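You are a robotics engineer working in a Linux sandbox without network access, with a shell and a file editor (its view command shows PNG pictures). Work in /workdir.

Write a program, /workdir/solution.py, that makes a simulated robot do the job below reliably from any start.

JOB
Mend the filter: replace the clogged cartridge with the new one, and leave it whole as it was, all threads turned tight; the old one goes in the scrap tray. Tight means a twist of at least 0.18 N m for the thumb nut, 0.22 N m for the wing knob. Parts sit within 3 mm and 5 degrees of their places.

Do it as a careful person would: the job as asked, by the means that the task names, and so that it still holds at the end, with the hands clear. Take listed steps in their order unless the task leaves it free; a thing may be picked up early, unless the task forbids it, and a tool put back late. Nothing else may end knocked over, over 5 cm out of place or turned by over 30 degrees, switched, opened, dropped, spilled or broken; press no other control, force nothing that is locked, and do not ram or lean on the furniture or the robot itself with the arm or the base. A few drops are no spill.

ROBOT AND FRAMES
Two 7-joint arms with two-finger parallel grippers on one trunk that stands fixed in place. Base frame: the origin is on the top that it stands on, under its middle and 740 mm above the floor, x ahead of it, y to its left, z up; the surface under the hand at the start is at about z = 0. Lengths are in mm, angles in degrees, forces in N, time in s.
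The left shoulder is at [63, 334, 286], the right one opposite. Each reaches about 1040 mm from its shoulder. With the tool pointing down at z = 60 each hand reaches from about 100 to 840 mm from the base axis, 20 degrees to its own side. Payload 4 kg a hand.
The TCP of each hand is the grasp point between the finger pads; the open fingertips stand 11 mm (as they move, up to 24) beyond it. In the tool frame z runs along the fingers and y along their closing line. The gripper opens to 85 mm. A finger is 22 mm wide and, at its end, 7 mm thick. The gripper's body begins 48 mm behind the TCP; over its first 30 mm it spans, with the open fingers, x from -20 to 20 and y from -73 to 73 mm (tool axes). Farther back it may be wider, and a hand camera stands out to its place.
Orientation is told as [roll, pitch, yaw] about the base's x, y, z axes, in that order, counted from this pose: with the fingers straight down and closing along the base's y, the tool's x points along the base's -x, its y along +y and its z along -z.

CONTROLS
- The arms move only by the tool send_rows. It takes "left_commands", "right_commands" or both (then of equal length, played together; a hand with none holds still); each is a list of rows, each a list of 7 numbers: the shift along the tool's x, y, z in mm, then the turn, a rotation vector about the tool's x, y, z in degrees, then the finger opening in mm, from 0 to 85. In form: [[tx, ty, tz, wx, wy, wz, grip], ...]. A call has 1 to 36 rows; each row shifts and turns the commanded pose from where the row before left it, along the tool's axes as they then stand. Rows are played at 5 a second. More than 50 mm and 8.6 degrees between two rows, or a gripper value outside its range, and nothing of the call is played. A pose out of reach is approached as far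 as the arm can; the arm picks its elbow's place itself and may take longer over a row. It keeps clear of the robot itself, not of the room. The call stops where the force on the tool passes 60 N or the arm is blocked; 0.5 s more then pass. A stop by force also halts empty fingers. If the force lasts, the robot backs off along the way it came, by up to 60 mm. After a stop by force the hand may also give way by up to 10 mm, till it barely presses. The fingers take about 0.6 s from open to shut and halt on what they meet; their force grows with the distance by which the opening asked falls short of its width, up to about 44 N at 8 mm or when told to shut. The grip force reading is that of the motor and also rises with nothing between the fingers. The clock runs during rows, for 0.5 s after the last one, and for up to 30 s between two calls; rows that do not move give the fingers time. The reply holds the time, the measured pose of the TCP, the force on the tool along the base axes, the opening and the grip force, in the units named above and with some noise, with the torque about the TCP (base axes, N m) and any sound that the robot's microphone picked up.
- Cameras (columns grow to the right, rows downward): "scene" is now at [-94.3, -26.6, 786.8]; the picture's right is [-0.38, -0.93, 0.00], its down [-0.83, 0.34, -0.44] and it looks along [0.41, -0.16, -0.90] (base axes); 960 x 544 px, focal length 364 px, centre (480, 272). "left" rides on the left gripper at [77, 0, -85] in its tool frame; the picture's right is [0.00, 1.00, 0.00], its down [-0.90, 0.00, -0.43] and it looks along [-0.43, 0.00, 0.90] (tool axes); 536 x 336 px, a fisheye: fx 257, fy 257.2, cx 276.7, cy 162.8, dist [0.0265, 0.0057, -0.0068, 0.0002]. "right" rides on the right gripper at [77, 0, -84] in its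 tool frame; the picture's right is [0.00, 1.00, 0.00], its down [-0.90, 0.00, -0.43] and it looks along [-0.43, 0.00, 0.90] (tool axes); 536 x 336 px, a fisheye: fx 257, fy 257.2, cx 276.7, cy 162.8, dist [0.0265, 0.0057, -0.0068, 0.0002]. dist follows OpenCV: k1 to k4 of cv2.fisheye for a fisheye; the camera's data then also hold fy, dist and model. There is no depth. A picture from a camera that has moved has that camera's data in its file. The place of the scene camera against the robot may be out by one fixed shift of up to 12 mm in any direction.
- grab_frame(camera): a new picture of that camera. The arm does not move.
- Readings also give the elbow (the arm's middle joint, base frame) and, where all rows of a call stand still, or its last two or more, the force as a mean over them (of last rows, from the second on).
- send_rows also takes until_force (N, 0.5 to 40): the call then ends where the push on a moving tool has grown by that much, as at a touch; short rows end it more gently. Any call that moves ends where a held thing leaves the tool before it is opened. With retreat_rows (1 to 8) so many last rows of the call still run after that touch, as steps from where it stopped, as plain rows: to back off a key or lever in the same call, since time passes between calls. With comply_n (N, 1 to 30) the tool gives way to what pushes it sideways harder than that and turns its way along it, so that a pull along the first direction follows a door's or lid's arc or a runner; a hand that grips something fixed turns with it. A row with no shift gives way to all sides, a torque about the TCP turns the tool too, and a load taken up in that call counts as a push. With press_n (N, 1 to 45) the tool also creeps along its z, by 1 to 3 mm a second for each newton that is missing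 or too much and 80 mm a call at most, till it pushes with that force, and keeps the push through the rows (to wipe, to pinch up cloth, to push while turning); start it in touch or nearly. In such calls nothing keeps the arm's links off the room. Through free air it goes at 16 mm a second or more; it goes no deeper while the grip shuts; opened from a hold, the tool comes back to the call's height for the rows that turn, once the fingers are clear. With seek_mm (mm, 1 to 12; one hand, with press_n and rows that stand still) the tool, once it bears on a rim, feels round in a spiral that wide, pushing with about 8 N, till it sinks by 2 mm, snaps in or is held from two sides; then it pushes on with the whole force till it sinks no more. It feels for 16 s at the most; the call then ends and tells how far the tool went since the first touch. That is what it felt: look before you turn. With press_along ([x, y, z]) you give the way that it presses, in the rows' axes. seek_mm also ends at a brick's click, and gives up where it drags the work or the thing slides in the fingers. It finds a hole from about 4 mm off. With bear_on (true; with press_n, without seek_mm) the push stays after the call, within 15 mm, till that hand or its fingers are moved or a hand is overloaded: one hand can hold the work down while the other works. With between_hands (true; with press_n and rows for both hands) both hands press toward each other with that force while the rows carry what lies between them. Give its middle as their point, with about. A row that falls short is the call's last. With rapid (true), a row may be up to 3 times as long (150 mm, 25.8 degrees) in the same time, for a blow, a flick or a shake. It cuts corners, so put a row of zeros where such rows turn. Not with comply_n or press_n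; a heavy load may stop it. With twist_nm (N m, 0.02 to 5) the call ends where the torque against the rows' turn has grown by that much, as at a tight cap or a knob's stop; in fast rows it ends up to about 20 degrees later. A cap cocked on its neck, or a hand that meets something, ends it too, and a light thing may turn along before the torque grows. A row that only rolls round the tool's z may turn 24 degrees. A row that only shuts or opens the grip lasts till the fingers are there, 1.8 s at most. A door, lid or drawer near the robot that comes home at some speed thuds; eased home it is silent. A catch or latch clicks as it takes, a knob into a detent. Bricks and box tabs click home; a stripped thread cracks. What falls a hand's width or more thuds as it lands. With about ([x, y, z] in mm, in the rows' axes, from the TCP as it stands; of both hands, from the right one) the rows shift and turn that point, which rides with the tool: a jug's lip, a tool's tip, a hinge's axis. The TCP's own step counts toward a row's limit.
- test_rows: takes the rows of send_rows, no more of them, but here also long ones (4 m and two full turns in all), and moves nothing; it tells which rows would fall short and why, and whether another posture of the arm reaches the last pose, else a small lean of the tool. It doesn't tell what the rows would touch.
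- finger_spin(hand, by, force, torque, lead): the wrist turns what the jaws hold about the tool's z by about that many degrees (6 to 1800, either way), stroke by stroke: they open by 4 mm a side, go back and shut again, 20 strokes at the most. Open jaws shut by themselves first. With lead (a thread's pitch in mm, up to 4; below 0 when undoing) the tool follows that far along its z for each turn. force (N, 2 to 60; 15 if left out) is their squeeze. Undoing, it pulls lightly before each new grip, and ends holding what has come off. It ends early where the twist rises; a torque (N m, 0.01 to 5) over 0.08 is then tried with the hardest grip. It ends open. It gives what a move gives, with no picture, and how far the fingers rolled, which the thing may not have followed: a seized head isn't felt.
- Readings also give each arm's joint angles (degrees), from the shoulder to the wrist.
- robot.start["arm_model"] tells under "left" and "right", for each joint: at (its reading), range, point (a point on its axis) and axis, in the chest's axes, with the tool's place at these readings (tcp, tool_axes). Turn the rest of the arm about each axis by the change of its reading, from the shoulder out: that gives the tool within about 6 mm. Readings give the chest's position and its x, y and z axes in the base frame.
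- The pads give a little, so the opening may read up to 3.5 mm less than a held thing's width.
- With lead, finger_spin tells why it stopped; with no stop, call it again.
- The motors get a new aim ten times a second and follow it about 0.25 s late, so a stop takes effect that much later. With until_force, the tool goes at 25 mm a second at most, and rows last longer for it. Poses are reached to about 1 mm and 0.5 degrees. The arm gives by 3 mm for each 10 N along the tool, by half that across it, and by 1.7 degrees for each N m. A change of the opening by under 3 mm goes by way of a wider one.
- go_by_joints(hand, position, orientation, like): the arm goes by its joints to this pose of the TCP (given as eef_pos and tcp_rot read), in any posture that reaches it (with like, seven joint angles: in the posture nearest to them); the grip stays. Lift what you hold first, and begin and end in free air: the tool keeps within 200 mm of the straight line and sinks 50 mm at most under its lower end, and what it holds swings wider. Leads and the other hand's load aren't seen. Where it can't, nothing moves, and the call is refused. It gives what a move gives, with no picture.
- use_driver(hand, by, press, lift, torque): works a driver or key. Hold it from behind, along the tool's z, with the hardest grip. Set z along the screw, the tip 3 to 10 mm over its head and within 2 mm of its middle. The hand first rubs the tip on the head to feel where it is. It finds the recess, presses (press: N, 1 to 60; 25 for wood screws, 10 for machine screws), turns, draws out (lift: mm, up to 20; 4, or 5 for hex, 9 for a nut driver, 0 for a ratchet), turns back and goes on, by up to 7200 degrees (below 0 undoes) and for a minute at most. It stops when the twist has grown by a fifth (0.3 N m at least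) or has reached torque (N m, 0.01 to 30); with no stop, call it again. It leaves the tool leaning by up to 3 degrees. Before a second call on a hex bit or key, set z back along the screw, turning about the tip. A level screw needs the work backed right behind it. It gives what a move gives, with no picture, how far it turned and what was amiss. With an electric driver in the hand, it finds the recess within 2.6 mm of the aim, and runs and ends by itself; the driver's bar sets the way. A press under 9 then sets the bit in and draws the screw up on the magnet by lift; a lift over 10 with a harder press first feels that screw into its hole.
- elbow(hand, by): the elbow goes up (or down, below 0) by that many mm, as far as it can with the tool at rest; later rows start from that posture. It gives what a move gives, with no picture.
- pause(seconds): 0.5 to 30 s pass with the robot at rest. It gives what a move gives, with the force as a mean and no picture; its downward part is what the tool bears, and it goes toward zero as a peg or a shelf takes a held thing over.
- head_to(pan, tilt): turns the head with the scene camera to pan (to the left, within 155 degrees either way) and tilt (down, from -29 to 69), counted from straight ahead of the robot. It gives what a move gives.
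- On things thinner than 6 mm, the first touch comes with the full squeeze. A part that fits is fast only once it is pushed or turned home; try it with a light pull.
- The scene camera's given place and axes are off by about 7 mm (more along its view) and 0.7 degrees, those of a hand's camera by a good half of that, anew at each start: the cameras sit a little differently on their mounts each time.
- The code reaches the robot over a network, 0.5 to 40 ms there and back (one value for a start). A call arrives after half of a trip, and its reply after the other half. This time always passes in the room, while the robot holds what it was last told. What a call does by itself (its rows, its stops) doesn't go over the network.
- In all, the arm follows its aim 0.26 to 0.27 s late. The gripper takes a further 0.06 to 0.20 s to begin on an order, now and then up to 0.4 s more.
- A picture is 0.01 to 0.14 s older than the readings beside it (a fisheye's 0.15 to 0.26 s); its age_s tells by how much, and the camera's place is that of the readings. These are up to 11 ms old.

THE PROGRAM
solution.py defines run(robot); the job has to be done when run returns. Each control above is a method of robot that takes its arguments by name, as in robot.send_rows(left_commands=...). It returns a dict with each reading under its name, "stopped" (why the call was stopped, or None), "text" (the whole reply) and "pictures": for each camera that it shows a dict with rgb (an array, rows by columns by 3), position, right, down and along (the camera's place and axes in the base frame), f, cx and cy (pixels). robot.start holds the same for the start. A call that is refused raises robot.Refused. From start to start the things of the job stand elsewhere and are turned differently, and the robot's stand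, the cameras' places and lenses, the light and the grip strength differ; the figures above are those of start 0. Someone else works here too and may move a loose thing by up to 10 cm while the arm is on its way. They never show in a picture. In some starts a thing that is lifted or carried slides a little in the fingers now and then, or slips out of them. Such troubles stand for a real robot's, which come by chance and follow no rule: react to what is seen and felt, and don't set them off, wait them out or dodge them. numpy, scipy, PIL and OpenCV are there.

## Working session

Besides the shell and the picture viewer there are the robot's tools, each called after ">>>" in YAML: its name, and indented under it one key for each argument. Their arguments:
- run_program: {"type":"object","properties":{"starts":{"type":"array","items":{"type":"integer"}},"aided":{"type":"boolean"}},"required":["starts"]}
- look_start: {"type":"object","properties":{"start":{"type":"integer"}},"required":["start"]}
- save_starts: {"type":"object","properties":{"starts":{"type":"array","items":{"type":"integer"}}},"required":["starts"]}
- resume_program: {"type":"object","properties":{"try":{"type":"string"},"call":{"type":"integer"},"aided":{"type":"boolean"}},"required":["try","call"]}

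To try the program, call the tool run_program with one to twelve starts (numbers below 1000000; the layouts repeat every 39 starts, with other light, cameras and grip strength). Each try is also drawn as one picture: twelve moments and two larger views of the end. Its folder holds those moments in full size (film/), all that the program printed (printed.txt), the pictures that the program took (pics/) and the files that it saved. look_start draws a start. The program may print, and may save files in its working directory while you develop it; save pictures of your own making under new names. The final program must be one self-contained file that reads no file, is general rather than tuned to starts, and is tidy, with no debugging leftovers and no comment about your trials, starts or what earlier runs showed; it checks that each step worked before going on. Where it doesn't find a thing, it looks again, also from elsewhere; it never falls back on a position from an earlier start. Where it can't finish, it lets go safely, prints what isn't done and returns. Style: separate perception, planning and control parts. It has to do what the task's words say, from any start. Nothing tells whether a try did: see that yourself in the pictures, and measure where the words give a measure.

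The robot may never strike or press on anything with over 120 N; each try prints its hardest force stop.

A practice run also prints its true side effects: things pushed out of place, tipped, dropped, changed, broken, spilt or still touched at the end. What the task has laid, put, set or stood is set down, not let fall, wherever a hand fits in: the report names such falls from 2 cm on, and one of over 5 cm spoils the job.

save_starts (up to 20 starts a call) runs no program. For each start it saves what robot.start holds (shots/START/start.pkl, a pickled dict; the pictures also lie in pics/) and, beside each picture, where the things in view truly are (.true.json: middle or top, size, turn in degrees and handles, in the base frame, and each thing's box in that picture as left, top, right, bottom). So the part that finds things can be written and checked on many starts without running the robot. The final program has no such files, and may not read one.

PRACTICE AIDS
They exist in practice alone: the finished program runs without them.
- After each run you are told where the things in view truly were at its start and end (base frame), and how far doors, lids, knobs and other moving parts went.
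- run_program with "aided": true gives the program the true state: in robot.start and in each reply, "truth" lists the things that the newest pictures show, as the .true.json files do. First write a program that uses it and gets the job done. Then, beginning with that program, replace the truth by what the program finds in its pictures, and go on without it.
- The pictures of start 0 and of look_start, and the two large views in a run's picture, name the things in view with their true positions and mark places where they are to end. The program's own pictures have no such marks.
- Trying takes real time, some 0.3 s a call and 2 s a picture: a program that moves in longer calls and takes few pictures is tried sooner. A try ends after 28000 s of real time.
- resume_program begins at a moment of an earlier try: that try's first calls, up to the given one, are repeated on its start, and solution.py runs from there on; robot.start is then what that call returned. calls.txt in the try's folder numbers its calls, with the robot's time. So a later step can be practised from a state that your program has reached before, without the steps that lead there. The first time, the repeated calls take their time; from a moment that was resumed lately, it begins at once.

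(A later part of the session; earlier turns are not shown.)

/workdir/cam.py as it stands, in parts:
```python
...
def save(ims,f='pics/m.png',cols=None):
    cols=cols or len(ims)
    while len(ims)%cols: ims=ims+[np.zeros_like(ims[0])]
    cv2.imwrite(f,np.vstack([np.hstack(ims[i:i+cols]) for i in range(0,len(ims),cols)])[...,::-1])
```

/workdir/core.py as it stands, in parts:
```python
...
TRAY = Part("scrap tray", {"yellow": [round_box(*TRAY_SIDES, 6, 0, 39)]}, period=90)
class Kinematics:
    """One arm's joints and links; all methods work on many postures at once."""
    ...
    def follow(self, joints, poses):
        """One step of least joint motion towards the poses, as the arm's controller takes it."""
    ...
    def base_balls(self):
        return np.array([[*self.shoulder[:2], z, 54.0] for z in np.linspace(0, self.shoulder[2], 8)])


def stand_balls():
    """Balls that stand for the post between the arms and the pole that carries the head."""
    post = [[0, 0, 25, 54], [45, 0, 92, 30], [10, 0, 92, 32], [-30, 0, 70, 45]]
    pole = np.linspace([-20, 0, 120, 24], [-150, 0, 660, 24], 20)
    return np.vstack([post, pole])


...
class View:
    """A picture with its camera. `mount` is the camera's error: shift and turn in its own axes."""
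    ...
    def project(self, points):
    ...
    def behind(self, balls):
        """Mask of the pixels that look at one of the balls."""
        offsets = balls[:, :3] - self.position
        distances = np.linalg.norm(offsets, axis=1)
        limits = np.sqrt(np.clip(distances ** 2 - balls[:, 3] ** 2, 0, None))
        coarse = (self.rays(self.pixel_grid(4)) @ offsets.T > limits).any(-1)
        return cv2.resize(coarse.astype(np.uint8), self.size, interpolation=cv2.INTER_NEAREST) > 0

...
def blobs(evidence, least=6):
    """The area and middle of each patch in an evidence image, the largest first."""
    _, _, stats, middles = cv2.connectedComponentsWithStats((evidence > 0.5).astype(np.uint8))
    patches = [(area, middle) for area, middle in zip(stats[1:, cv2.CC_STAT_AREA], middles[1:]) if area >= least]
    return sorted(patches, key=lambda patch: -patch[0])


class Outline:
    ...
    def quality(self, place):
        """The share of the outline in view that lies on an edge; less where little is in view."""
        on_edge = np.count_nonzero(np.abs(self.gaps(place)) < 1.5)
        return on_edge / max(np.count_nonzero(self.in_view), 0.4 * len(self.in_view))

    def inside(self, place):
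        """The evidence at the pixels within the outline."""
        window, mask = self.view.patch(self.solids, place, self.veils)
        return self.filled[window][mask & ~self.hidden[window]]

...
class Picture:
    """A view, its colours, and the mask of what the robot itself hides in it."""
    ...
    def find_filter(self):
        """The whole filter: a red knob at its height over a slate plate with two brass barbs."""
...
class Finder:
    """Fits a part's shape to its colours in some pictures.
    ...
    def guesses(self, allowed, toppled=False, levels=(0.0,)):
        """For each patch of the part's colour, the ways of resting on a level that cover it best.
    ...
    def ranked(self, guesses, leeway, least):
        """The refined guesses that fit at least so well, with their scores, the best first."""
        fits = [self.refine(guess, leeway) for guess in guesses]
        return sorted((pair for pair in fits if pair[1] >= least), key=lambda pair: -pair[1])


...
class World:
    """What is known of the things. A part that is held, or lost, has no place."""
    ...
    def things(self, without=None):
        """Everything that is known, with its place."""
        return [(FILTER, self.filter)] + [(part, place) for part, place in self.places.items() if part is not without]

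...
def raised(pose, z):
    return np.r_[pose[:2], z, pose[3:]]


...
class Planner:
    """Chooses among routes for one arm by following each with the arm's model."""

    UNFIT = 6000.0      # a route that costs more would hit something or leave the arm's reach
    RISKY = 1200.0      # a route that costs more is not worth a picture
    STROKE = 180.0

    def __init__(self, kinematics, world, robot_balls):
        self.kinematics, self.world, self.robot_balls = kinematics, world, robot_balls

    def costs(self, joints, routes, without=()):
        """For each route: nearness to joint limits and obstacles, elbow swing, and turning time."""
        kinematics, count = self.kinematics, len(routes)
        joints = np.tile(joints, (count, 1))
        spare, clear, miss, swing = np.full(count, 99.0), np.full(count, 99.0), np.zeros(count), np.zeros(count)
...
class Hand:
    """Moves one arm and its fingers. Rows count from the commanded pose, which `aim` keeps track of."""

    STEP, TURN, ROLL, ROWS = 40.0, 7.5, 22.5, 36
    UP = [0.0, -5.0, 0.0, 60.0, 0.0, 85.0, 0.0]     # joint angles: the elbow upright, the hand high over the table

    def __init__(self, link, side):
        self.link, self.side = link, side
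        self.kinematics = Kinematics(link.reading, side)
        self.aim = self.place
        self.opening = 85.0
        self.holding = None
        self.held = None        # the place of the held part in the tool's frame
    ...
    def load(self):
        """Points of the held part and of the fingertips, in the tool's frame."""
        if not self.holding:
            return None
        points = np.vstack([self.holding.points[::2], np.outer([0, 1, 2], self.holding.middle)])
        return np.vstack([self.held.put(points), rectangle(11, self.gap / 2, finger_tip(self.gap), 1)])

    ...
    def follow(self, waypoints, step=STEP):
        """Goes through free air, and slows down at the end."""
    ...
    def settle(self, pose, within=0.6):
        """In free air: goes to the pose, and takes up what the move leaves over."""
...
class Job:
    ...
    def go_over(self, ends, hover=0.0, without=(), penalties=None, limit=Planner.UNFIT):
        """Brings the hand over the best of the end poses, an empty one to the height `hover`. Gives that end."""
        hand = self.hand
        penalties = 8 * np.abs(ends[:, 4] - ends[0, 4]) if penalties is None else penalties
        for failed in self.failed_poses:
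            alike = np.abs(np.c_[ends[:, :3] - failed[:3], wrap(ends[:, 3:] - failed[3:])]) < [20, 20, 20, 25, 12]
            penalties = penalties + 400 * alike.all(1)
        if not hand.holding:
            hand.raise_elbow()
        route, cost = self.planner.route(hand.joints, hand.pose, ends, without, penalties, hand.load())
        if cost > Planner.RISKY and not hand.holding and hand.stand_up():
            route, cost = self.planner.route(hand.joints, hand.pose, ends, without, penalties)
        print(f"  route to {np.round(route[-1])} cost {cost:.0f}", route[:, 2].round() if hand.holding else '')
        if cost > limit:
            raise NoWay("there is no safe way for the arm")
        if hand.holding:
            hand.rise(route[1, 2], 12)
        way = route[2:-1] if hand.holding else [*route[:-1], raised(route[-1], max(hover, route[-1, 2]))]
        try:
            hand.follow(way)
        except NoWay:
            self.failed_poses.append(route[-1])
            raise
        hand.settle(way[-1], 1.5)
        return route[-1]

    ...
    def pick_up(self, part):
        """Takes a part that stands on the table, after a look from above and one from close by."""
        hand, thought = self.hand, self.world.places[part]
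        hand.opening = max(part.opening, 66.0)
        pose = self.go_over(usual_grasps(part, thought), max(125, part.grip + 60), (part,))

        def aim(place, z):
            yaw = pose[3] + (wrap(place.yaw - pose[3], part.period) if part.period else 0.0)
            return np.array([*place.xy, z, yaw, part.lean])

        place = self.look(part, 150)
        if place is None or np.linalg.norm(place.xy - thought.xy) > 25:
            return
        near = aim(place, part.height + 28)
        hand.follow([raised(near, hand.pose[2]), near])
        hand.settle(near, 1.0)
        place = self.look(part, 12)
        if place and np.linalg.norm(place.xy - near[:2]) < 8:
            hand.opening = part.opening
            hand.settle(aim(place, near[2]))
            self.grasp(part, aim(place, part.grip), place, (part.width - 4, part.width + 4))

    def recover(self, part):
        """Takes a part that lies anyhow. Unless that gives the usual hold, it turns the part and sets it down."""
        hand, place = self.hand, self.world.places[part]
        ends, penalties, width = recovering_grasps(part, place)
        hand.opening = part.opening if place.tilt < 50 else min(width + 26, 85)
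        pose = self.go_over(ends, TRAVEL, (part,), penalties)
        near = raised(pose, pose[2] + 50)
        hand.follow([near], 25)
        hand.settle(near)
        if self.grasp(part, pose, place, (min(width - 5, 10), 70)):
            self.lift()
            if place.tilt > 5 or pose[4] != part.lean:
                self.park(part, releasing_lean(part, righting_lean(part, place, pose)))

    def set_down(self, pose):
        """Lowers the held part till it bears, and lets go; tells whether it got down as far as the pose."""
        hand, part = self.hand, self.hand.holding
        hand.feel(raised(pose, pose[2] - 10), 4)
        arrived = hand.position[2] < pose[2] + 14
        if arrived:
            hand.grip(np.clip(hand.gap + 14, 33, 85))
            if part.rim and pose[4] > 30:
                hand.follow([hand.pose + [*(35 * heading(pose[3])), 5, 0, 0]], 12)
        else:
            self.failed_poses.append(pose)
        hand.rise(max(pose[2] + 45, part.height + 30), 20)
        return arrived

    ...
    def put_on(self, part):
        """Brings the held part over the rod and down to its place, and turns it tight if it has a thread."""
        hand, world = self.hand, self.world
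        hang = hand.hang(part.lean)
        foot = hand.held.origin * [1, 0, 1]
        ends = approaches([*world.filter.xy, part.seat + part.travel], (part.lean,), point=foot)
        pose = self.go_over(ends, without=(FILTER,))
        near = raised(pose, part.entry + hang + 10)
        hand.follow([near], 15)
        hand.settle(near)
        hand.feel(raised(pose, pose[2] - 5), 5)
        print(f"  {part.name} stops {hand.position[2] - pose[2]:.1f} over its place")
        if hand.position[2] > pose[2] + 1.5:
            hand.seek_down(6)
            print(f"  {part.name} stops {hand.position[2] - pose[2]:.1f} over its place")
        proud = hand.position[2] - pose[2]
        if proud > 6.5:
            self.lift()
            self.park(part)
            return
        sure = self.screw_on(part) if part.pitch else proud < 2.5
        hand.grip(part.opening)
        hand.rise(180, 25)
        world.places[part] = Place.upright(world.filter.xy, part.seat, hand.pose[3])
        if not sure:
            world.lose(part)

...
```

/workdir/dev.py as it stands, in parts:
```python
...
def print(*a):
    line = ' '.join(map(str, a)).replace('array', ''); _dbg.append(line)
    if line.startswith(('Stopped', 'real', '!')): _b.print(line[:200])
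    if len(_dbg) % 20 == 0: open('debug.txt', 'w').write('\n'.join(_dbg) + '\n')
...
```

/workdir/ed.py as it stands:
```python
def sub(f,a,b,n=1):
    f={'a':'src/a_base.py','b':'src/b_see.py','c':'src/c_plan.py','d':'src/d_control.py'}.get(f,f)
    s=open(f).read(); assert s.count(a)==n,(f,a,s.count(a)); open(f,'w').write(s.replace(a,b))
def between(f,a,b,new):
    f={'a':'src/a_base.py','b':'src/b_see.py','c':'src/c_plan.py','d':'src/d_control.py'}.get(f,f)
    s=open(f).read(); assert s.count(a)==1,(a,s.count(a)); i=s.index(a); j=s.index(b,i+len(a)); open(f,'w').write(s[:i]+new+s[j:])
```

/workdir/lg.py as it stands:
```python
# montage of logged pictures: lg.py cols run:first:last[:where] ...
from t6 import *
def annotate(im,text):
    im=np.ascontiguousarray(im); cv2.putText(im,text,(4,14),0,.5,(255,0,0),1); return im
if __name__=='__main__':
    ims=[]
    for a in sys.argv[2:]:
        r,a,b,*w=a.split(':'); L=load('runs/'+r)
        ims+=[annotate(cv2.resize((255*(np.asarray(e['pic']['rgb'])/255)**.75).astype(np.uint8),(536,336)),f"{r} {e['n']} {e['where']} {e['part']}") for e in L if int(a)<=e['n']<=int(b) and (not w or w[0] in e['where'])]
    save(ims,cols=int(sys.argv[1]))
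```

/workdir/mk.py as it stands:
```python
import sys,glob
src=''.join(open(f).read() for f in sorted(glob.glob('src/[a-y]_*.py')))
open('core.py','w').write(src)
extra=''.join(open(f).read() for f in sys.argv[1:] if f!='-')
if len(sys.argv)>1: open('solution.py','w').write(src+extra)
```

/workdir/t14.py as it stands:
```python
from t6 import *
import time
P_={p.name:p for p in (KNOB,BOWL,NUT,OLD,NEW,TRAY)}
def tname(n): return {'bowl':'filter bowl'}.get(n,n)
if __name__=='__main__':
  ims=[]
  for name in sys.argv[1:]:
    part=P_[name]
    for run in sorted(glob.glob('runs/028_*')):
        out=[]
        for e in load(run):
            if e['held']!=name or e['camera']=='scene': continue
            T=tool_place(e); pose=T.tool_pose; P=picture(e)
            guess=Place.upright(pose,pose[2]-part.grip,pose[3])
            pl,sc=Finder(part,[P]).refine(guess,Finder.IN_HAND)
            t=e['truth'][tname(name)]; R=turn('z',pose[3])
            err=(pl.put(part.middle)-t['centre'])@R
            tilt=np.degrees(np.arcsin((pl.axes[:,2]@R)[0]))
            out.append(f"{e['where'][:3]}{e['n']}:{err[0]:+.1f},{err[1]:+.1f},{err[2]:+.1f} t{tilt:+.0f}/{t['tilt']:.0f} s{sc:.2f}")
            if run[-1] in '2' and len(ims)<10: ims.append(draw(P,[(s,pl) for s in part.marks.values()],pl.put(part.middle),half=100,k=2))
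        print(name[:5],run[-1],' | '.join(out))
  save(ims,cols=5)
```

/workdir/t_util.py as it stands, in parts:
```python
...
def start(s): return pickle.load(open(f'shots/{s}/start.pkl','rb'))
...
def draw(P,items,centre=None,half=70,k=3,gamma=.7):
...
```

```bash
cd /workdir; cat > dbg.sh <<'E'
#!/bin/bash
# dbg.sh RUN_START [from-pattern] [to-pattern]: the debug log without the routine lines
sed -n "/${2:-.}/,/${3:-^real}/p" runs/$1/debug.txt | grep -vE "^  risen|^  left |state[0-9] saved|route to \[[^]]* (206|188|210|251)\. [^]]*\] cost [0-9]{1,3} $|route to .* cost [0-9]{1,2} $" | sed -E 's/\(\(\[ */[/g; s/\]\)/]/g; s/  +/ /g; s/(inspect: [a-z ]+ \[[^)]*\)[^)]*\)).*/\1/; s/the commanded pose is now the measured one//; s/(cost [0-9]+) \[.*/\1/' | cut -c1-${W:-170}
E
chmod +x dbg.sh; ./dbg.sh 037_start41 "take off the wing"
```

```text
take off the wing knob (50 s)
 [call 61 t=168.9] in hand wing knob: off [-0.1 -0.3 -0.8] tilt 0 tcp z 188.7 gap 19.5
 route to [ 171. -152. 50. -330. 88.] cost 1149
 [call 66 t=190.4] MOVED wing knob: [159.0, -160.0, 50.0] -> [156.0, -144.0, 23.0] tilt 103 yaw 98.0 [ 170.9 -152.6 50.7]
 [call 67 t=192.0] MOVED wing knob: [156.0, -144.0, 23.0] -> [139.0, -119.0, 10.0] tilt 90 yaw 121.0 [ 201.1 -136.6 55.2]
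 inspect: wing knob [[140., -120., 11.], 91, 0.74), [142., -122., 15.], 65, 0.5)
! laid wing knob tilt 91
 route to [ 135. -123. 23. -149. 55.] cost 3707 
! flip hold wing knob gap 46.1
 route to [ 367. 14. 24. -255. -34.] cost 213
! flipped wing knob
 inspect: wing knob [[367., 27., 13.], 175, 0.66), [369., 28., 19.], 55, 0.48)
 [call 115 t=305.8] in hand wing knob: off [-0.4 -0.4 1.3] tilt 180 tcp z 55.3 gap 46.2
 route to [376. 180. 19. -90. 65.] cost 214
 [call 119 t=322.8] MOVED wing knob: [377.0, 193.0, 13.0] -> [381.0, 189.0, 10.0] tilt 90 yaw 180.0 [377.1 180.7 19.1]
 inspect: wing knob [[382., 187., 11.], 95, 0.71), [382., 187., 11.], 95, 0.71)
 [call 143 t=373.5] in hand wing knob: off [ 2. 0.1 -0.4] tilt 90 tcp z 55.8 gap 46.7
 route to [364. 11. 25. -90. 55.] cost 107
 [call 147 t=386.1] MOVED wing knob: [364.0, 28.0, 13.0] -> [363.0, 29.0, 12.0] tilt 0 yaw -166.0 [363.7 12.6 24.2]
take off the bowl (388 s)
 [call 158 t=405.0] in hand filter bowl: off [0.2 0.2 0.5] tilt 0 tcp z 157.2 gap 33.8
 route to [ 378. 207. 64. -300. 80.] cost 92
 [call 163 t=418.6] MOVED filter bowl: [351.0, 160.0, 54.0] -> [353.0, 159.0, 46.0] tilt 90 yaw 153.0 [378.2 207.2 63.9]
 inspect: bowl [[354., 158., 47.], 91, 0.75), [354., 158., 47.], 91, 0.74)
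! laid bowl tilt 91
 route to [374. 95. 56. 243. 55.] cost 100 
! flip hold bowl gap 3.7
 route to [ 397. 156. 91. -105. -34.] cost 114
! flipped bowl
 inspect: bowl [[351., 159., 45.], 179, 0.69), [351., 159., 45.], 179, 0.69)
 [call 212 t=542.8] in hand filter bowl: off [ 1.2 -2.1 -1.5] tilt 178 tcp z 120.8 gap 4.3
 route to [ 407. 192. 57. -285. 51.] cost 95
 inspect: bowl [[349., 161., 47.], 91, 0.7), [349., 161., 47.], 91, 0.7)
 [call 240 t=607.3] in hand filter bowl: off [1.3 1.1 1.9] tilt 90 tcp z 88.1 gap 31.8
 route to [351. 147. 95. 270. 61.] cost 210
take off the thumb nut (626 s)
 [call 282 t=739.5] in hand thumb nut: off [0.4 0.1 4.4] tilt 0 tcp z 151.9 gap 23.6
 route to [375. 404. 50. -75. 88.] cost 1499
 [call 287 send_rows] stopped=stopped in row 1 (left hand): the arm was blocked (forearm on something outside);  heard=None []
 [call 287 t=759.6] MOVED thumb nut: [371.0, 422.0, 50.0] -> [392.0, 377.0, 13.0] tilt 165 yaw -5.0 [378.5 399.2 50.6]
 [call 288 t=761.2] MOVED thumb nut: [392.0, 377.0, 13.0] -> [396.0, 381.0, 10.0] tilt 180 yaw -4.0 [388.1 365.4 56.2]
 inspect: thumb nut [[397., 380., 10.], 177, 0.71), [397., 380., 10.], 177, 0.71)
! laid thumb nut tilt 177
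! flipped thumb nut
 inspect: thumb nut [[397., 380., 10.], 177, 0.73), [397., 380., 10.], 177, 0.73)
 [call 318 t=833.0] in hand thumb nut: off [-0.6 -1. 0.7] tilt 180 tcp z 58.3 gap 48.0
 route to [ 159. -151. 33. -270. 12.] cost 59
 inspect: thumb nut [[159., -160., 17.], 125, 0.67), [159., -160., 17.], 125, 0.67)
 route to [ 159. -157. 33. 91. -15.] cost 425 
 route to [ 98. -166. 25. -375. 65.] cost 180
 [call 347 send_rows] stopped=stopped in row 23 (left hand): the held thing left the tool;  heard=None []
 [call 347 t=901.4] in hand thumb nut: off [-101.5 -133.8 -47.6] tilt 0 tcp z 81.2 gap 0.0
 the thumb nut slipped from the fingers
 inspect: thumb nut []
 glance: thumb nut [[132., -297.], 0.75), [132., -295.], 0.75), [133., -307.], 0.71), [133., -287.], 0.69)]
 route to [ 69. -188. 293. 120. 20.] cost 545 
 inspect: thumb nut [[131., -313., 10.], 0, 0.83), [131., -313., 10.], 0, 0.83)
real time 1338 calls 372 clock 958.3 slips 1 seeks 0
```

```bash
cd /workdir; ./dbg.sh 037_start45 "take off the wing" "take off the thumb"; ./dbg.sh 037_start50 "take off the bowl" | grep -E "MOVED|!|stopped"
```

```text
take off the wing knob (47 s)
 [call 59 t=167.7] in hand wing knob: off [-0.3 0.7 -0.9] tilt 1 tcp z 189.6 gap 19.3
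 route to [ 430. -16. 50. -225. 88.] cost 243
 [call 62 t=182.6] MOVED wing knob: [441.0, -27.0, 50.0] -> [456.0, -15.0, 10.0] tilt 90 yaw 44.0 [430.6 -16.8 50.2]
 inspect: wing knob [[457., -15., 11.], 92, 0.72), [457., -15., 11.], 92, 0.71)
! laid wing knob tilt 92
 route to [461. -19. 23. -44. 55.] cost 5041 
 [call 79 send_rows] stopped=stopped in row 10 (right hand): the force on the tool passed its limit at 62 N (the readings are from after the stop); the commanded pose is 
 the right arm was stopped on its way
 [call 80] right off aim 12.6 mm 2.9 deg, 9 rows, q [ 1.3 47.3 -27.8 48.8 -23.6 104.7 107.4]
 route to [ 465. -23. 38. -135. 0.] cost 188 
 hand: wing knob [[457.9, -15.2], 0.25), [452.9, -17.7], 0.25)]
 inspect: wing knob [[457., -16., 11.], 90, 0.74), [459., -16., 16.], 32, 0.41)
 [call 108 t=285.2] in hand wing knob: off [ 2. 1. -0.5] tilt 90 tcp z 55.5 gap 46.5
 route to [ 434. -16. 25. -240. 50.] cost 232
take off the bowl (305 s)
 [call 122 t=320.9] in hand filter bowl: off [-0. -0. 0.] tilt 0 tcp z 157.2 gap 32.7
 route to [ 509. -217. 64. -240. 80.] cost 128
 [call 126 t=335.3] MOVED filter bowl: [537.0, -264.0, 53.0] -> [537.0, -263.0, 46.0] tilt 90 yaw -144.0 [ 509.4 -216.4 63.4]
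 inspect: bowl [[539., -262., 47.], 91, 0.8), [539., -262., 47.], 91, 0.8)
! laid bowl tilt 91
 route to [ 603. -273. 56. -54. 55.] cost 16127 
 there is no safe way for the arm
 hand: bowl [[538.1, -262.2], 0.13), [565.6, -298.5], 0.06)]
 inspect: bowl [[538., -263., 47.], 91, 0.75), [538., -263., 47.], 91, 0.75)
 route to [ 630. -242. 97. -270. 51.] cost 124
 [call 166 t=428.9] in hand filter bowl: off [ 2.2 -0.1 1. ] tilt 1 tcp z 158.4 gap 33.2
take off the thumb nut (437 s)
 [call 122 t=346.0] MOVED filter bowl: [369.0, -376.0, 54.0] -> [384.0, -374.0, 46.0] tilt 90 yaw -179.0 [ 369.2 -321.3 64.5]
! laid bowl tilt 91
 [call 206 t=585.9] MOVED new cartridge: [384.0, 38.0, 20.0] -> [392.0, 40.0, 20.0] tilt 0 yaw 103.0 [ 371.3 -122.7 50.1]
 [call 207 t=587.0] MOVED thumb nut: [376.0, -142.0, 48.0] -> [374.0, -176.0, 10.0] tilt 0 yaw 49.0 [ 371.5 -122.8 50.1]
 [call 208 t=588.6] MOVED wing knob: [270.0, 208.0, 12.0] -> [264.0, 233.0, 12.0] tilt 0 yaw 16.0 [362. -88.7 55.2]
! laid thumb nut tilt 2
! flipped thumb nut
```

```bash
cd /workdir; python3 - <<'E'
from ed import *
sub('d','''            hand.follow(way)
''','''            hand.follow(way, Hand.STEP if cost < Planner.CRAMPED else Hand.SLOW)
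''')
sub('d','''    STEP, TURN, ROLL, ROWS = 40.0, 7.5, 22.5, 36
''','''    ROWS = 36                                       # in one call
    STEP, SLOW, TURN, ROLL = 40.0, 15.0, 7.5, 22.5  # mm and degrees in one row
''')
sub('c','''    STROKE = 180.0
''','''    CRAMPED = 600.0     # a route that costs more is taken slowly
    STROKE = 180.0
''')
sub('d','hand.follow([raised(near, hand.pose[2]), near])','hand.follow([raised(near, hand.pose[2]), near], Hand.SLOW)')
sub('d','''        near = raised(pose, pose[2] + 50)
        hand.follow([near], 25)
        hand.settle(near)
''','''        hand.settle(raised(pose, hand.pose[2]))
''')
sub('d','''        hand.follow([near], 25)
''','''        hand.follow([near], Hand.SLOW)
''')
sub('d','''        hand.follow([near], 15)
''','''        hand.follow([near], Hand.SLOW)
''')
sub('d','''5, 0, 0]], 12)''','''5, 0, 0]], Hand.SLOW)''')
E
python3 mk.py dev.py
```

```text
(no output)
```

>>> run_program:
  starts: [78,79,80,81,82,83,84,86,87,88,89,90]
  aided: true

```text
start 78: the program ran to its end; ended at 712 s after 295 calls; force stops 0; side effects: none; picture: runs/038_start78/film.png
truly, at the start (base frame, mm): new cartridge middle [389.0, -147.0, 20.0], turned -105.0 degrees; filter bowl middle [215.0, 0.0, 72.0], turned -90.0 degrees; thumb nut middle [215.0, 0.0, 84.0], turned -90.0 degrees; wing knob middle [215.0, 0.0, 128.0], turned -90.0 degrees; clogged cartridge middle [215.0, 0.0, 55.0], turned -90.0 degrees; scrap tray top [270.0, -320.0, 4.0], turned -90.0 degrees; leaflet middle [579.0, -115.0, 133.0], turned -89.0 degrees; scrap tray middle [270.0, -320.0, 20.0], turned -90.0 degrees
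truly, at the end (base frame, mm): new cartridge middle [214.0, 0.0, 55.0], turned 76.0 degrees; filter bowl middle [215.0, 0.0, 72.0], turned -75.0 degrees; thumb nut middle [215.0, 0.0, 84.0], turned -130.0 degrees; wing knob middle [215.0, 0.0, 128.0], turned -117.0 degrees; clogged cartridge middle [270.0, -317.0, 24.0], turned -45.0 degrees; scrap tray top [270.0, -320.0, 4.0], turned -90.0 degrees
real time 1027 calls 295 clock 712.0 slips 0 seeks 1

start 79: the program ran to its end; ended at 828 s after 319 calls; force stops 0; side effects: none; picture: runs/038_start79/film.png
truly, at the start (base frame, mm): new cartridge middle [139.0, -63.0, 20.0], turned -36.0 degrees; filter bowl middle [215.0, 100.0, 72.0], turned -90.0 degrees; thumb nut middle [215.0, 100.0, 84.0], turned -90.0 degrees; wing knob middle [215.0, 100.0, 128.0], turned -90.0 degrees; clogged cartridge middle [215.0, 100.0, 55.0], turned -90.0 degrees; scrap tray top [270.0, -220.0, 4.0], turned -90.0 degrees; scrap tray middle [270.0, -220.0, 20.0], turned -90.0 degrees; leaflet middle [528.0, 110.0, 133.0], turned -92.0 degrees
truly, at the end (base frame, mm): new cartridge middle [214.0, 100.0, 55.0], turned 54.0 degrees; filter bowl middle [215.0, 101.0, 72.0], turned -30.0 degrees; thumb nut middle [215.0, 100.0, 84.0], turned -132.0 degrees; wing knob middle [215.0, 100.0, 128.0], turned -94.0 degrees; clogged cartridge middle [271.0, -219.0, 24.0], turned -150.0 degrees; scrap tray top [270.0, -220.0, 4.0], turned -90.0 degrees
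real time 1177 calls 319 clock 828.1 slips 0 seeks 0

start 80: the program ran to its end; ended at 738 s after 321 calls; force stops 0; side effects: none; picture: runs/038_start80/film.png
truly, at the start (base frame, mm): new cartridge middle [299.0, -164.0, 20.0], turned -22.0 degrees; filter bowl middle [215.0, 0.0, 72.0], turned -90.0 degrees; thumb nut middle [215.0, 0.0, 84.0], turned -90.0 degrees; wing knob middle [215.0, 0.0, 128.0], turned -90.0 degrees; clogged cartridge middle [215.0, 0.0, 55.0], turned -90.0 degrees; scrap tray top [270.0, -320.0, 4.0], turned -90.0 degrees; leaflet middle [631.0, 102.0, 133.0], turned -99.0 degrees; scrap tray middle [270.0, -320.0, 20.0], turned -90.0 degrees
truly, at the end (base frame, mm): new cartridge middle [215.0, -1.0, 55.0], turned -31.0 degrees; filter bowl middle [216.0, 1.0, 72.0], turned -119.0 degrees; thumb nut middle [215.0, 0.0, 84.0], turned -160.0 degrees; wing knob middle [215.0, 0.0, 128.0], turned -75.0 degrees; clogged cartridge middle [273.0, -320.0, 24.0], turned -30.0 degrees; scrap tray top [270.0, -320.0, 4.0], turned -90.0 degrees
real time 1073 calls 321 clock 738.5 slips 0 seeks 1

start 81: the program ran to its end; ended at 801 s after 324 calls; force stops 0; side effects: none; picture: runs/038_start81/film.png
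truly, at the start (base frame, mm): new cartridge middle [114.0, -84.0, 20.0], turned 131.0 degrees; filter bowl middle [165.0, 50.0, 72.0], turned -90.0 degrees; thumb nut middle [165.0, 50.0, 84.0], turned -90.0 degrees; wing knob middle [165.0, 50.0, 128.0], turned -90.0 degrees; clogged cartridge middle [165.0, 50.0, 55.0], turned -90.0 degrees; scrap tray top [220.0, -270.0, 4.0], turned -90.0 degrees; leaflet middle [517.0, -70.0, 133.0], turned -99.0 degrees; scrap tray middle [220.0, -270.0, 20.0], turned -90.0 degrees
truly, at the end (base frame, mm): new cartridge middle [164.0, 50.0, 55.0], turned 70.0 degrees; filter bowl middle [166.0, 50.0, 72.0], turned -91.0 degrees; thumb nut middle [165.0, 50.0, 84.0], turned -69.0 degrees; wing knob middle [165.0, 50.0, 128.0], turned -76.0 degrees; clogged cartridge middle [222.0, -271.0, 24.0], turned 45.0 degrees; scrap tray top [220.0, -270.0, 4.0], turned -90.0 degrees
real time 1146 calls 324 clock 800.5 slips 0 seeks 1

start 82: the program ran to its end; ended at 700 s after 275 calls; force stops 0; side effects: none; picture: runs/038_start82/film.png
truly, at the start (base frame, mm): new cartridge middle [162.0, -46.0, 20.0], turned -128.0 degrees; filter bowl middle [165.0, 100.0, 72.0], turned -90.0 degrees; thumb nut middle [165.0, 100.0, 84.0], turned -90.0 degrees; wing knob middle [165.0, 100.0, 128.0], turned -90.0 degrees; clogged cartridge middle [165.0, 100.0, 55.0], turned -90.0 degrees; scrap tray top [220.0, -220.0, 4.0], turned -90.0 degrees; leaflet middle [586.0, 111.0, 133.0], turned -89.0 degrees; scrap tray middle [220.0, -220.0, 20.0], turned -90.0 degrees
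truly, at the end (base frame, mm): new cartridge middle [166.0, 100.0, 55.0], turned -116.0 degrees; filter bowl middle [165.0, 101.0, 72.0], turned -83.0 degrees; thumb nut middle [165.0, 100.0, 84.0], turned -8.0 degrees; wing knob middle [165.0, 100.0, 128.0], turned -74.0 degrees; clogged cartridge middle [220.0, -218.0, 24.0], turned 30.0 degrees; scrap tray top [220.0, -220.0, 4.0], turned -90.0 degrees
real time 1000 calls 275 clock 699.7 slips 0 seeks 1

start 83: the program ran to its end; ended at 709 s after 288 calls; force stops 0; side effects: none; picture: runs/038_start83/film.png
truly, at the start (base frame, mm): new cartridge middle [137.0, -60.0, 20.0], turned -26.0 degrees; filter bowl middle [215.0, 100.0, 72.0], turned -90.0 degrees; thumb nut middle [215.0, 100.0, 84.0], turned -90.0 degrees; wing knob middle [215.0, 100.0, 128.0], turned -90.0 degrees; clogged cartridge middle [215.0, 100.0, 55.0], turned -90.0 degrees; scrap tray top [270.0, -220.0, 4.0], turned -90.0 degrees; leaflet middle [554.0, 130.0, 133.0], turned -103.0 degrees; scrap tray middle [270.0, -220.0, 20.0], turned -90.0 degrees
truly, at the end (base frame, mm): new cartridge middle [215.0, 99.0, 55.0], turned 9.0 degrees; filter bowl middle [216.0, 101.0, 72.0], turned 14.0 degrees; thumb nut middle [215.0, 100.0, 84.0], turned -131.0 degrees; wing knob middle [215.0, 100.0, 128.0], turned -89.0 degrees; clogged cartridge middle [271.0, -218.0, 24.0], turned -150.0 degrees; scrap tray top [270.0, -220.0, 4.0], turned -90.0 degrees
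real time 1017 calls 288 clock 709.3 slips 0 seeks 1

start 84: the program ran to its end; ended at 696 s after 289 calls; force stops 0; side effects: none; picture: runs/038_start84/film.png
truly, at the start (base frame, mm): new cartridge middle [659.0, 60.0, 20.0], turned -165.0 degrees; filter bowl middle [600.0, -85.0, 72.0], turned 0.0 degrees; thumb nut middle [600.0, -85.0, 84.0], turned 0.0 degrees; wing knob middle [600.0, -85.0, 128.0], turned 0.0 degrees; clogged cartridge middle [600.0, -85.0, 55.0], turned 0.0 degrees; scrap tray top [920.0, -30.0, 4.0], turned 0.0 degrees; leaflet middle [544.0, 310.0, 133.0], turned -16.0 degrees
truly, at the end (base frame, mm): new cartridge middle [600.0, -86.0, 55.0], turned 58.0 degrees; filter bowl middle [600.0, -85.0, 72.0], turned 0.0 degrees; thumb nut middle [600.0, -85.0, 84.0], turned 8.0 degrees; wing knob middle [600.0, -85.0, 128.0], turned 8.0 degrees; clogged cartridge middle [918.0, -31.0, 24.0], turned 35.0 degrees; scrap tray top [920.0, -30.0, 4.0], turned 0.0 degrees
real time 987 calls 289 clock 696.1 slips 0 seeks 0

start 86: the program ran to its end; ended at 742 s after 313 calls; force stops 0; side effects: none; picture: runs/038_start86/film.png
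truly, at the start (base frame, mm): new cartridge middle [35.0, -210.0, 20.0], turned -168.0 degrees; filter bowl middle [215.0, 0.0, 72.0], turned -90.0 degrees; thumb nut middle [215.0, 0.0, 84.0], turned -90.0 degrees; wing knob middle [215.0, 0.0, 128.0], turned -90.0 degrees; clogged cartridge middle [215.0, 0.0, 55.0], turned -90.0 degrees; scrap tray top [280.0, -228.0, 4.0], turned 98.0 degrees; leaflet middle [588.0, -34.0, 133.0], turned -85.0 degrees; scrap tray middle [280.0, -228.0, 20.0], turned 98.0 degrees
truly, at the end (base frame, mm): new cartridge middle [215.0, -1.0, 55.0], turned 87.0 degrees; filter bowl middle [214.0, -1.0, 72.0], turned -90.0 degrees; thumb nut middle [215.0, 0.0, 84.0], turned -85.0 degrees; wing knob middle [215.0, 0.0, 128.0], turned -124.0 degrees; clogged cartridge middle [278.0, -226.0, 24.0], turned -127.0 degrees; scrap tray top [280.0, -228.0, 4.0], turned 98.0 degrees
real time 1110 calls 313 clock 742.1 slips 1 seeks 1

start 87: the program ran to its end; ended at 90 s after 47 calls; force stops 0; side effects: none; picture: runs/038_start87/film.png
truly, at the start (base frame, mm): new cartridge middle [309.0, -149.0, 20.0], turned -89.0 degrees; filter bowl middle [185.0, -200.0, 72.0], turned 90.0 degrees; thumb nut middle [185.0, -200.0, 84.0], turned 90.0 degrees; wing knob middle [185.0, -200.0, 128.0], turned 90.0 degrees; clogged cartridge middle [185.0, -200.0, 55.0], turned 90.0 degrees; scrap tray top [130.0, 120.0, 4.0], turned 90.0 degrees
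truly, at the end (base frame, mm): new cartridge middle [309.0, -149.0, 20.0], turned -89.0 degrees; filter bowl middle [185.0, -200.0, 72.0], turned 90.0 degrees; thumb nut middle [185.0, -200.0, 84.0], turned 90.0 degrees; wing knob middle [185.0, -200.0, 128.0], turned 90.0 degrees; clogged cartridge middle [185.0, -200.0, 55.0], turned 90.0 degrees; scrap tray top [130.0, 120.0, 4.0], turned 90.0 degrees
Stopped: the scrap tray is nowhere in sight. Not done: find the filter; take off the wing knob; take off the bowl; take off the thumb nut; put the clogged cartridge in the scrap tray; fit the new cart
real time 139 calls 47 clock 90.1 slips 0 seeks 0

start 88: the program ran to its end; ended at 711 s after 295 calls; force stops 0; side effects: none; picture: runs/038_start88/film.png
truly, at the start (base frame, mm): new cartridge middle [167.0, -74.0, 20.0], turned -125.0 degrees; filter bowl middle [215.0, 100.0, 72.0], turned -90.0 degrees; thumb nut middle [215.0, 100.0, 84.0], turned -90.0 degrees; wing knob middle [215.0, 100.0, 128.0], turned -90.0 degrees; clogged cartridge middle [215.0, 100.0, 55.0], turned -90.0 degrees; scrap tray top [270.0, -220.0, 4.0], turned -90.0 degrees; scrap tray middle [270.0, -220.0, 20.0], turned -90.0 degrees; leaflet middle [626.0, -5.0, 133.0], turned -89.0 degrees
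truly, at the end (base frame, mm): new cartridge middle [216.0, 100.0, 55.0], turned -104.0 degrees; filter bowl middle [215.0, 99.0, 72.0], turned -91.0 degrees; thumb nut middle [215.0, 100.0, 84.0], turned -84.0 degrees; wing knob middle [215.0, 100.0, 128.0], turned -66.0 degrees; clogged cartridge middle [270.0, -219.0, 24.0], turned -105.0 degrees; scrap tray top [270.0, -220.0, 4.0], turned -90.0 degrees
real time 1029 calls 295 clock 711.3 slips 0 seeks 0

start 89: the program ran to its end; ended at 784 s after 313 calls; force stops 0; side effects: none; picture: runs/038_start89/film.png
truly, at the start (base frame, mm): new cartridge middle [384.0, 38.0, 20.0], turned 104.0 degrees; filter bowl middle [215.0, 50.0, 72.0], turned -90.0 degrees; thumb nut middle [215.0, 50.0, 84.0], turned -90.0 degrees; wing knob middle [215.0, 50.0, 128.0], turned -90.0 degrees; clogged cartridge middle [215.0, 50.0, 55.0], turned -90.0 degrees; scrap tray top [227.0, -198.0, 4.0], turned -77.0 degrees; leaflet middle [581.0, 72.0, 133.0], turned -91.0 degrees; scrap tray middle [227.0, -198.0, 20.0], turned -77.0 degrees
truly, at the end (base frame, mm): new cartridge middle [215.0, 50.0, 55.0], turned 130.0 degrees; filter bowl middle [216.0, 51.0, 72.0], turned 158.0 degrees; thumb nut middle [215.0, 50.0, 84.0], turned -40.0 degrees; wing knob middle [215.0, 50.0, 128.0], turned -154.0 degrees; clogged cartridge middle [226.0, -196.0, 24.0], turned 58.0 degrees; scrap tray top [227.0, -198.0, 4.0], turned -77.0 degrees
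real time 1184 calls 313 clock 783.8 slips 1 seeks 0

start 90: the program ran to its end; ended at 719 s after 282 calls; force stops 0; side effects: none; picture: runs/038_start90/film.png
truly, at the start (base frame, mm): new cartridge middle [167.0, -74.0, 20.0], turned -11.0 degrees; filter bowl middle [215.0, 100.0, 72.0], turned -90.0 degrees; thumb nut middle [215.0, 100.0, 84.0], turned -90.0 degrees; wing knob middle [215.0, 100.0, 128.0], turned -90.0 degrees; clogged cartridge middle [215.0, 100.0, 55.0], turned -90.0 degrees; scrap tray top [270.0, -220.0, 4.0], turned -90.0 degrees; leaflet middle [601.0, -6.0, 133.0], turned -92.0 degrees; scrap tray middle [270.0, -220.0, 20.0], turned -90.0 degrees
truly, at the end (base frame, mm): new cartridge middle [215.0, 99.0, 55.0], turned -10.0 degrees; filter bowl middle [216.0, 99.0, 72.0], turned -90.0 degrees; thumb nut middle [215.0, 100.0, 84.0], turned -83.0 degrees; wing knob middle [215.0, 100.0, 128.0], turned -84.0 degrees; clogged cartridge middle [270.0, -220.0, 24.0], turned -165.0 degrees; scrap tray top [270.0, -220.0, 4.0], turned -90.0 degrees
real time 1082 calls 282 clock 719.1 slips 0 seeks 0
```

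```bash
cd /workdir; cut -c1-200 runs/038_start87/debug.txt; python3 lg.py 3 038_start87:0:99
```

```text
find the filter (0 s)
  scene: new cartridge [ 314. -141.] 0.84 200.0
  route to [ 190. -190.  195. -255.    0.] cost 19 
  route to [ 186. -192.  190. -285.   35.] cost 23 
  filter [ 185.5 -199.6] knob 90.2 mount [ -0.8   0.9 -14.7  -0.   -0.2   0.4] 0.93
  scene: new cartridge [ 310. -150.] 0.84 200.0
  route to [322. -63. 251.  45.  35.] cost 46 
  find: scrap tray []
  route to [339. -33. 251. 120.  35.] cost 16 
  find: scrap tray []
  route to [ 360.  203.  251. -285.   35.] cost 66 
  find: scrap tray []
  route to [246. -33. 251. -15.  35.] cost 68 
  find: scrap tray []
  route to [ 128. -200.  251.    0.   35.] cost 42 
  find: scrap tray []
  route to [ 157. -249.  251.   60.   35.] cost 30 
  find: scrap tray []
  route to [ 261. -230.  251.  105.   35.] cost 15 
  find: scrap tray []
Stopped: the scrap tray is nowhere in sight. Not done: find the filter; take off the wing knob; take off the bowl; take off the thumb nut; put the clogged cartridge in the scrap tray; fit the new cart
real time 139 calls 47 clock 90.1 slips 0 seeks 0
```

View /workdir/pics/m.png

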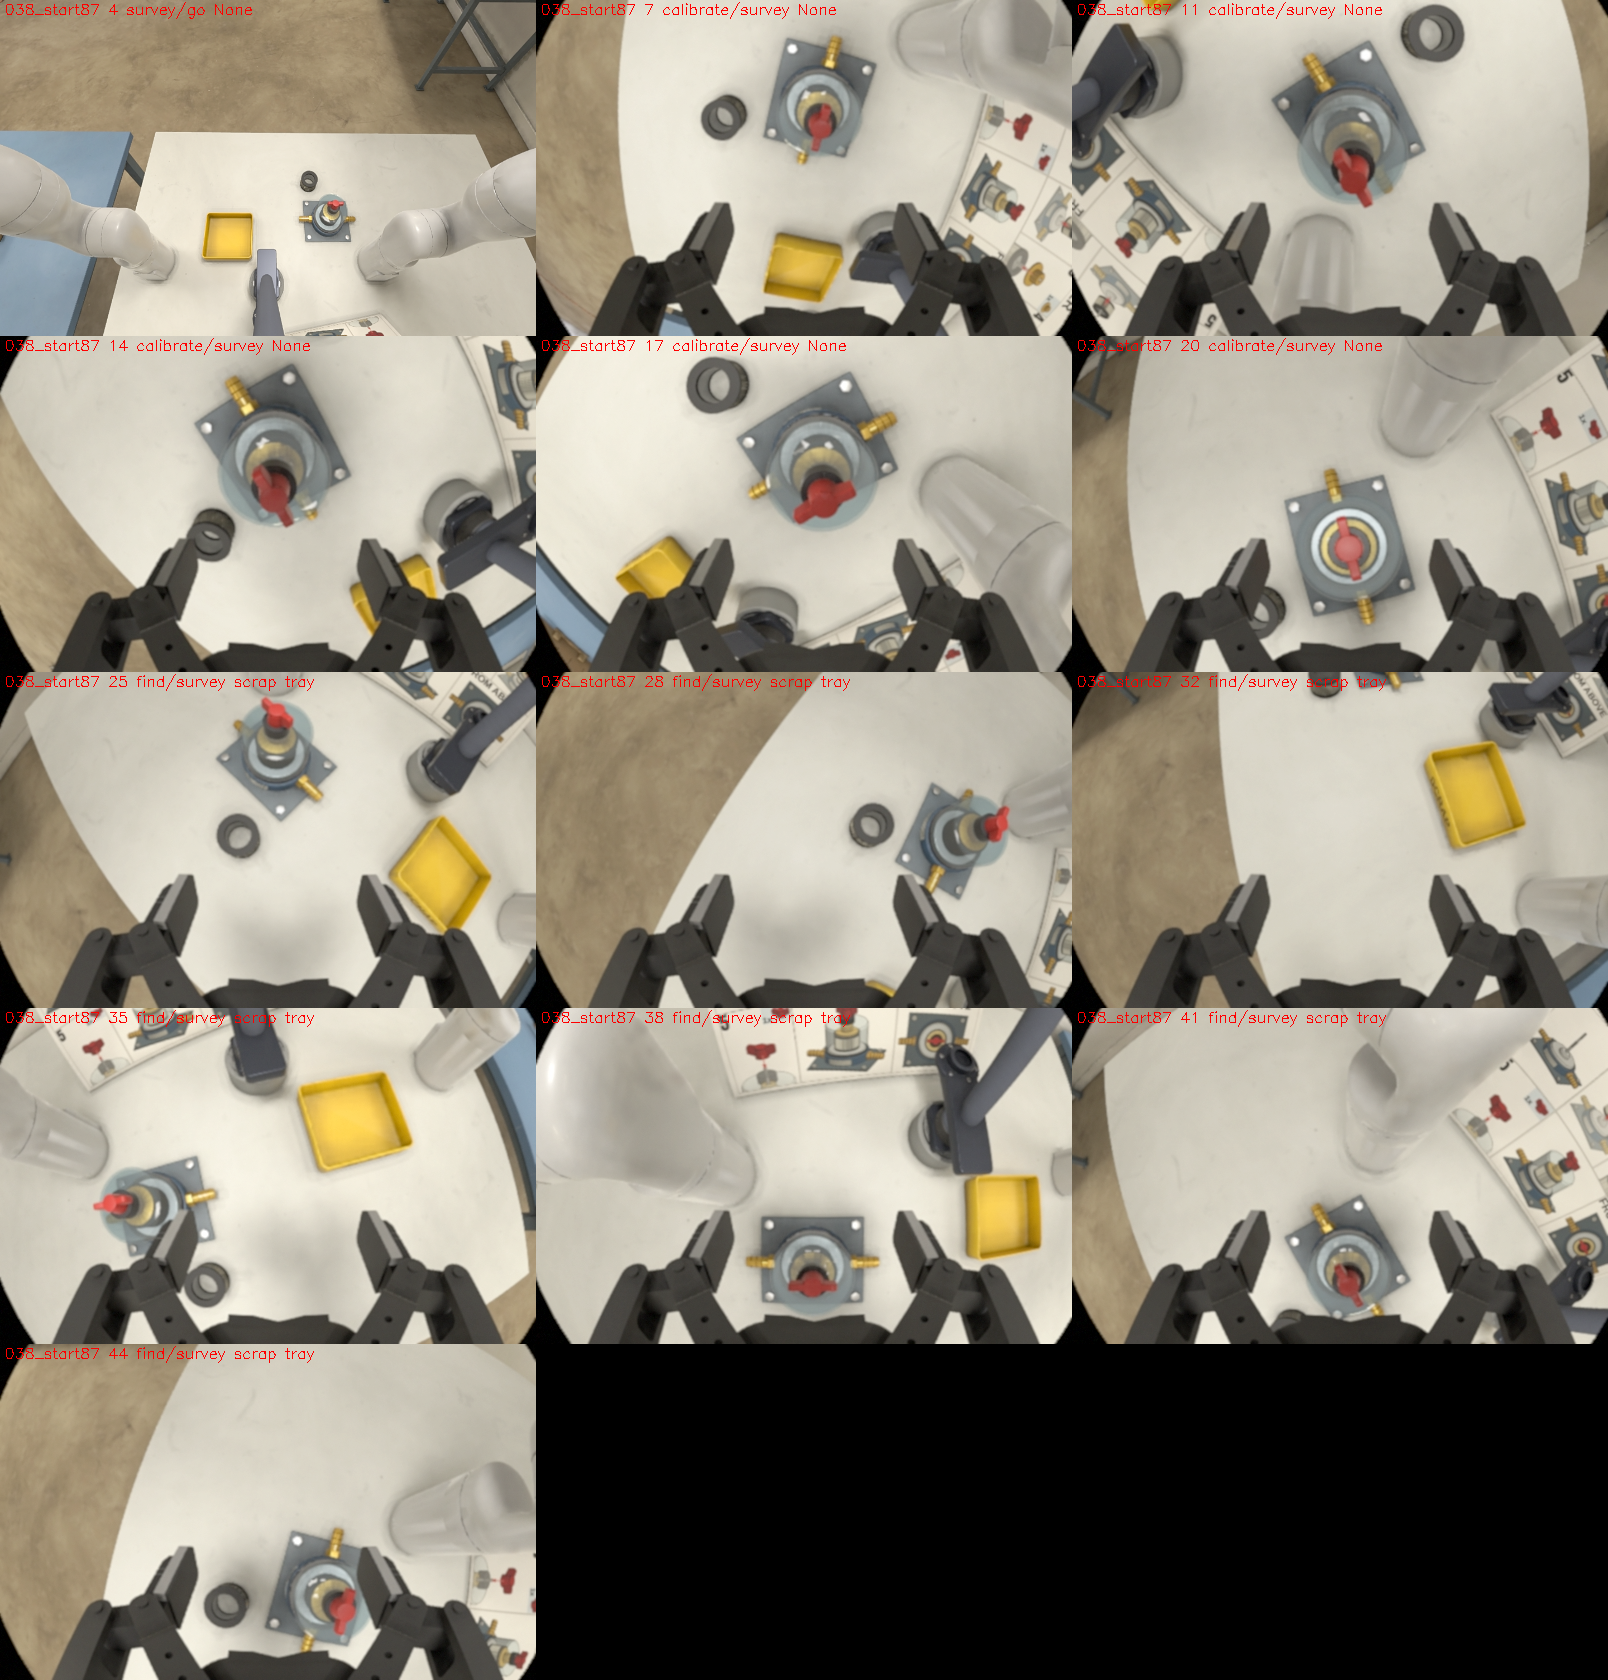

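```bash
cd /workdir; cat t_util.py | head -50; cat > t26.py <<'E'
from t20 import *
np.set_printoptions(precision=2,suppress=True,linewidth=200)
e=load('runs/038_start87')[0]; d=start(9)
def scene_of(e,d):
    view=View(e['pic']); K={h:Kinematics(d,h) for h in ('left','right')}
    balls=np.vstack([stand_balls(),*[np.vstack([K[h].balls(np.array([e['reading'][h+'_joint angles']]))[1][0],K[h].base_balls()]) for h in K]])
    return Picture(view,view.behind(balls+[0,0,0,8]))
if __name__=='__main__':
    P=scene_of(e,d); W=World(); W.filter=P.find_filter()
    F=Finder(TRAY,[P],W.things()); o=F.outlines[0]
    print([(a,m.round()) for a,m in blobs(o.filled,20)[:8]])
    g=F.guesses(W.may_rest_at); print([(p.xy,s) for p,s in F.ranked(g,Finder.ON_TABLE,0)])
    cv2.imwrite('pics/m.png',np.hstack([o.evidence*255,o.filled*255]).astype(np.uint8))
E
python3 t26.py
```

```text
import json,pickle,numpy as np
from core import *
def start(s): return pickle.load(open(f'shots/{s}/start.pkl','rb'))
def truths(s):
    th={}
    for c in ('scene','left','right'):
        for t in json.load(open(f'shots/{s}/pics/000_{c}.true.json'))['things']:
            if 'centre' in t: th.setdefault(t['name'],t)
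    return th
def robot_balls(d):
    B=[stand_balls()]
    for h in ('left','right'):
        K=Kinematics(d,h); B+= [K.balls(np.array([d[h+'_joint angles']]))[1][0],K.base_balls()]
    return np.vstack(B)
def tool_of(pic):
    ax=np.array([pic['right'],pic['down'],pic['along']],float)
    loc=np.array([[0,1,0],[-.9025,0,-.4306],[-.4306,0,.9025]])
    R=ax.T@loc; p=np.array(pic['position'])-R@[76.4,0.4,-84.7]
    return Place(p,R)
def handpic(f,gap=85,mount=np.zeros(6)):
    d=pickle.load(open(f,'rb')); pic=d['pic']; r=d['r']
    gap=r.get('left_finger_gap',gap)
    v=View(pic,mount); T=tool_of(pic)
    hid=v.covered(finger_solids(gap),T,2)
    return Picture(v,hid),T
def draw(P,items,centre=None,half=70,k=3,gamma=.7):
    v=P.view; im=(255*(v.rgb/255)**gamma).astype(np.uint8)
    im[P.hidden]=im[P.hidden]*.7+np.array([0,0,70])
    im=cv2.resize(im,None,fx=k,fy=k,interpolation=cv2.INTER_CUBIC)
    for solids,place in items:
        pts,_=v.contour(solids,place)
        for u in (v.project(place.put(pts))+.5)*k-.5: cv2.circle(im,tuple(int(round(x)) for x in u),1,(0,255,0),-1) if k>2 else cv2.circle(im,tuple(int(round(x)) for x in u),0,(0,255,0),-1)
    if centre is not None:
        u=(v.project(centre)*k).astype(int); h=half*k
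        im=cv2.copyMakeBorder(im,h,h,h,h,cv2.BORDER_CONSTANT); u=np.clip(u,0,[v.size[0]*k,v.size[1]*k]); im=im[u[1]:u[1]+2*h,u[0]:u[0]+2*h]
    return im
from cam import save
np.set_printoptions(precision=2,suppress=True,linewidth=200)
[(np.int32(6339), array([408., 382.]))]
[(array([145.67, 123.4 ]), np.float64(0.49713060451317675))]
```

```bash
cd /workdir; cat > t27.py <<'E'
from t26 import *
P=scene_of(e,d); W=World(); W.filter=P.find_filter(); print(W.filter.xy)
F=Finder(TRAY,[P],W.things()); o=F.outlines[0]
g=F.guesses(W.may_rest_at); p,s=F.ranked(g,Finder.ON_TABLE,0)[0]; print(g[0].yaw,p.yaw,o.quality(p),o.inside(p).mean())
ims=[draw(P,[(TRAY.solids,p)],p.origin,half=70,k=4)]
u=P.view.project(p.origin).astype(int)
ims.append(cv2.resize(np.dstack([o.evidence[u[1]-70:u[1]+70,u[0]-70:u[0]+70]*255]*3).astype(np.uint8),None,fx=4,fy=4))
save(ims,cols=2)
E
python3 t27.py; grep -h "scrap tray" runs/03[1258]*/debug.txt | grep -E "scene:|find:" | sed -E 's/.*(scene|find): scrap tray[^]]*\]\)?,? ([0-9.]+).*/\1 \2/' | sort | uniq -c | awk '{printf "%s:%s×%s ",$2,$3,$1}'
```

```text
[ 190.27 -190.46]
89.99999999999999 90.68898512505166 0.5379746835443038 0.92407805
find::scrap×7 find:0.73×1 find:0.81×1 find:0.82×1 find:0.9×1 find:0.93×1 find:0.94×2 find:0.95×5 find:0.96×20 find:0.97×13 find:0.98×2 scene:0.77×2 scene:0.79×2 scene:0.81×2 scene:0.83×2 scene:0.85×2 scene:0.86×2 scene:0.89×10 scene:0.9×6 scene:0.91×2 scene:0.92×10 scene:0.93×2 scene:0.94×6 scene:0.95×8 scene:0.96×8 scene:0.97×4 scene:0.98×2 
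```

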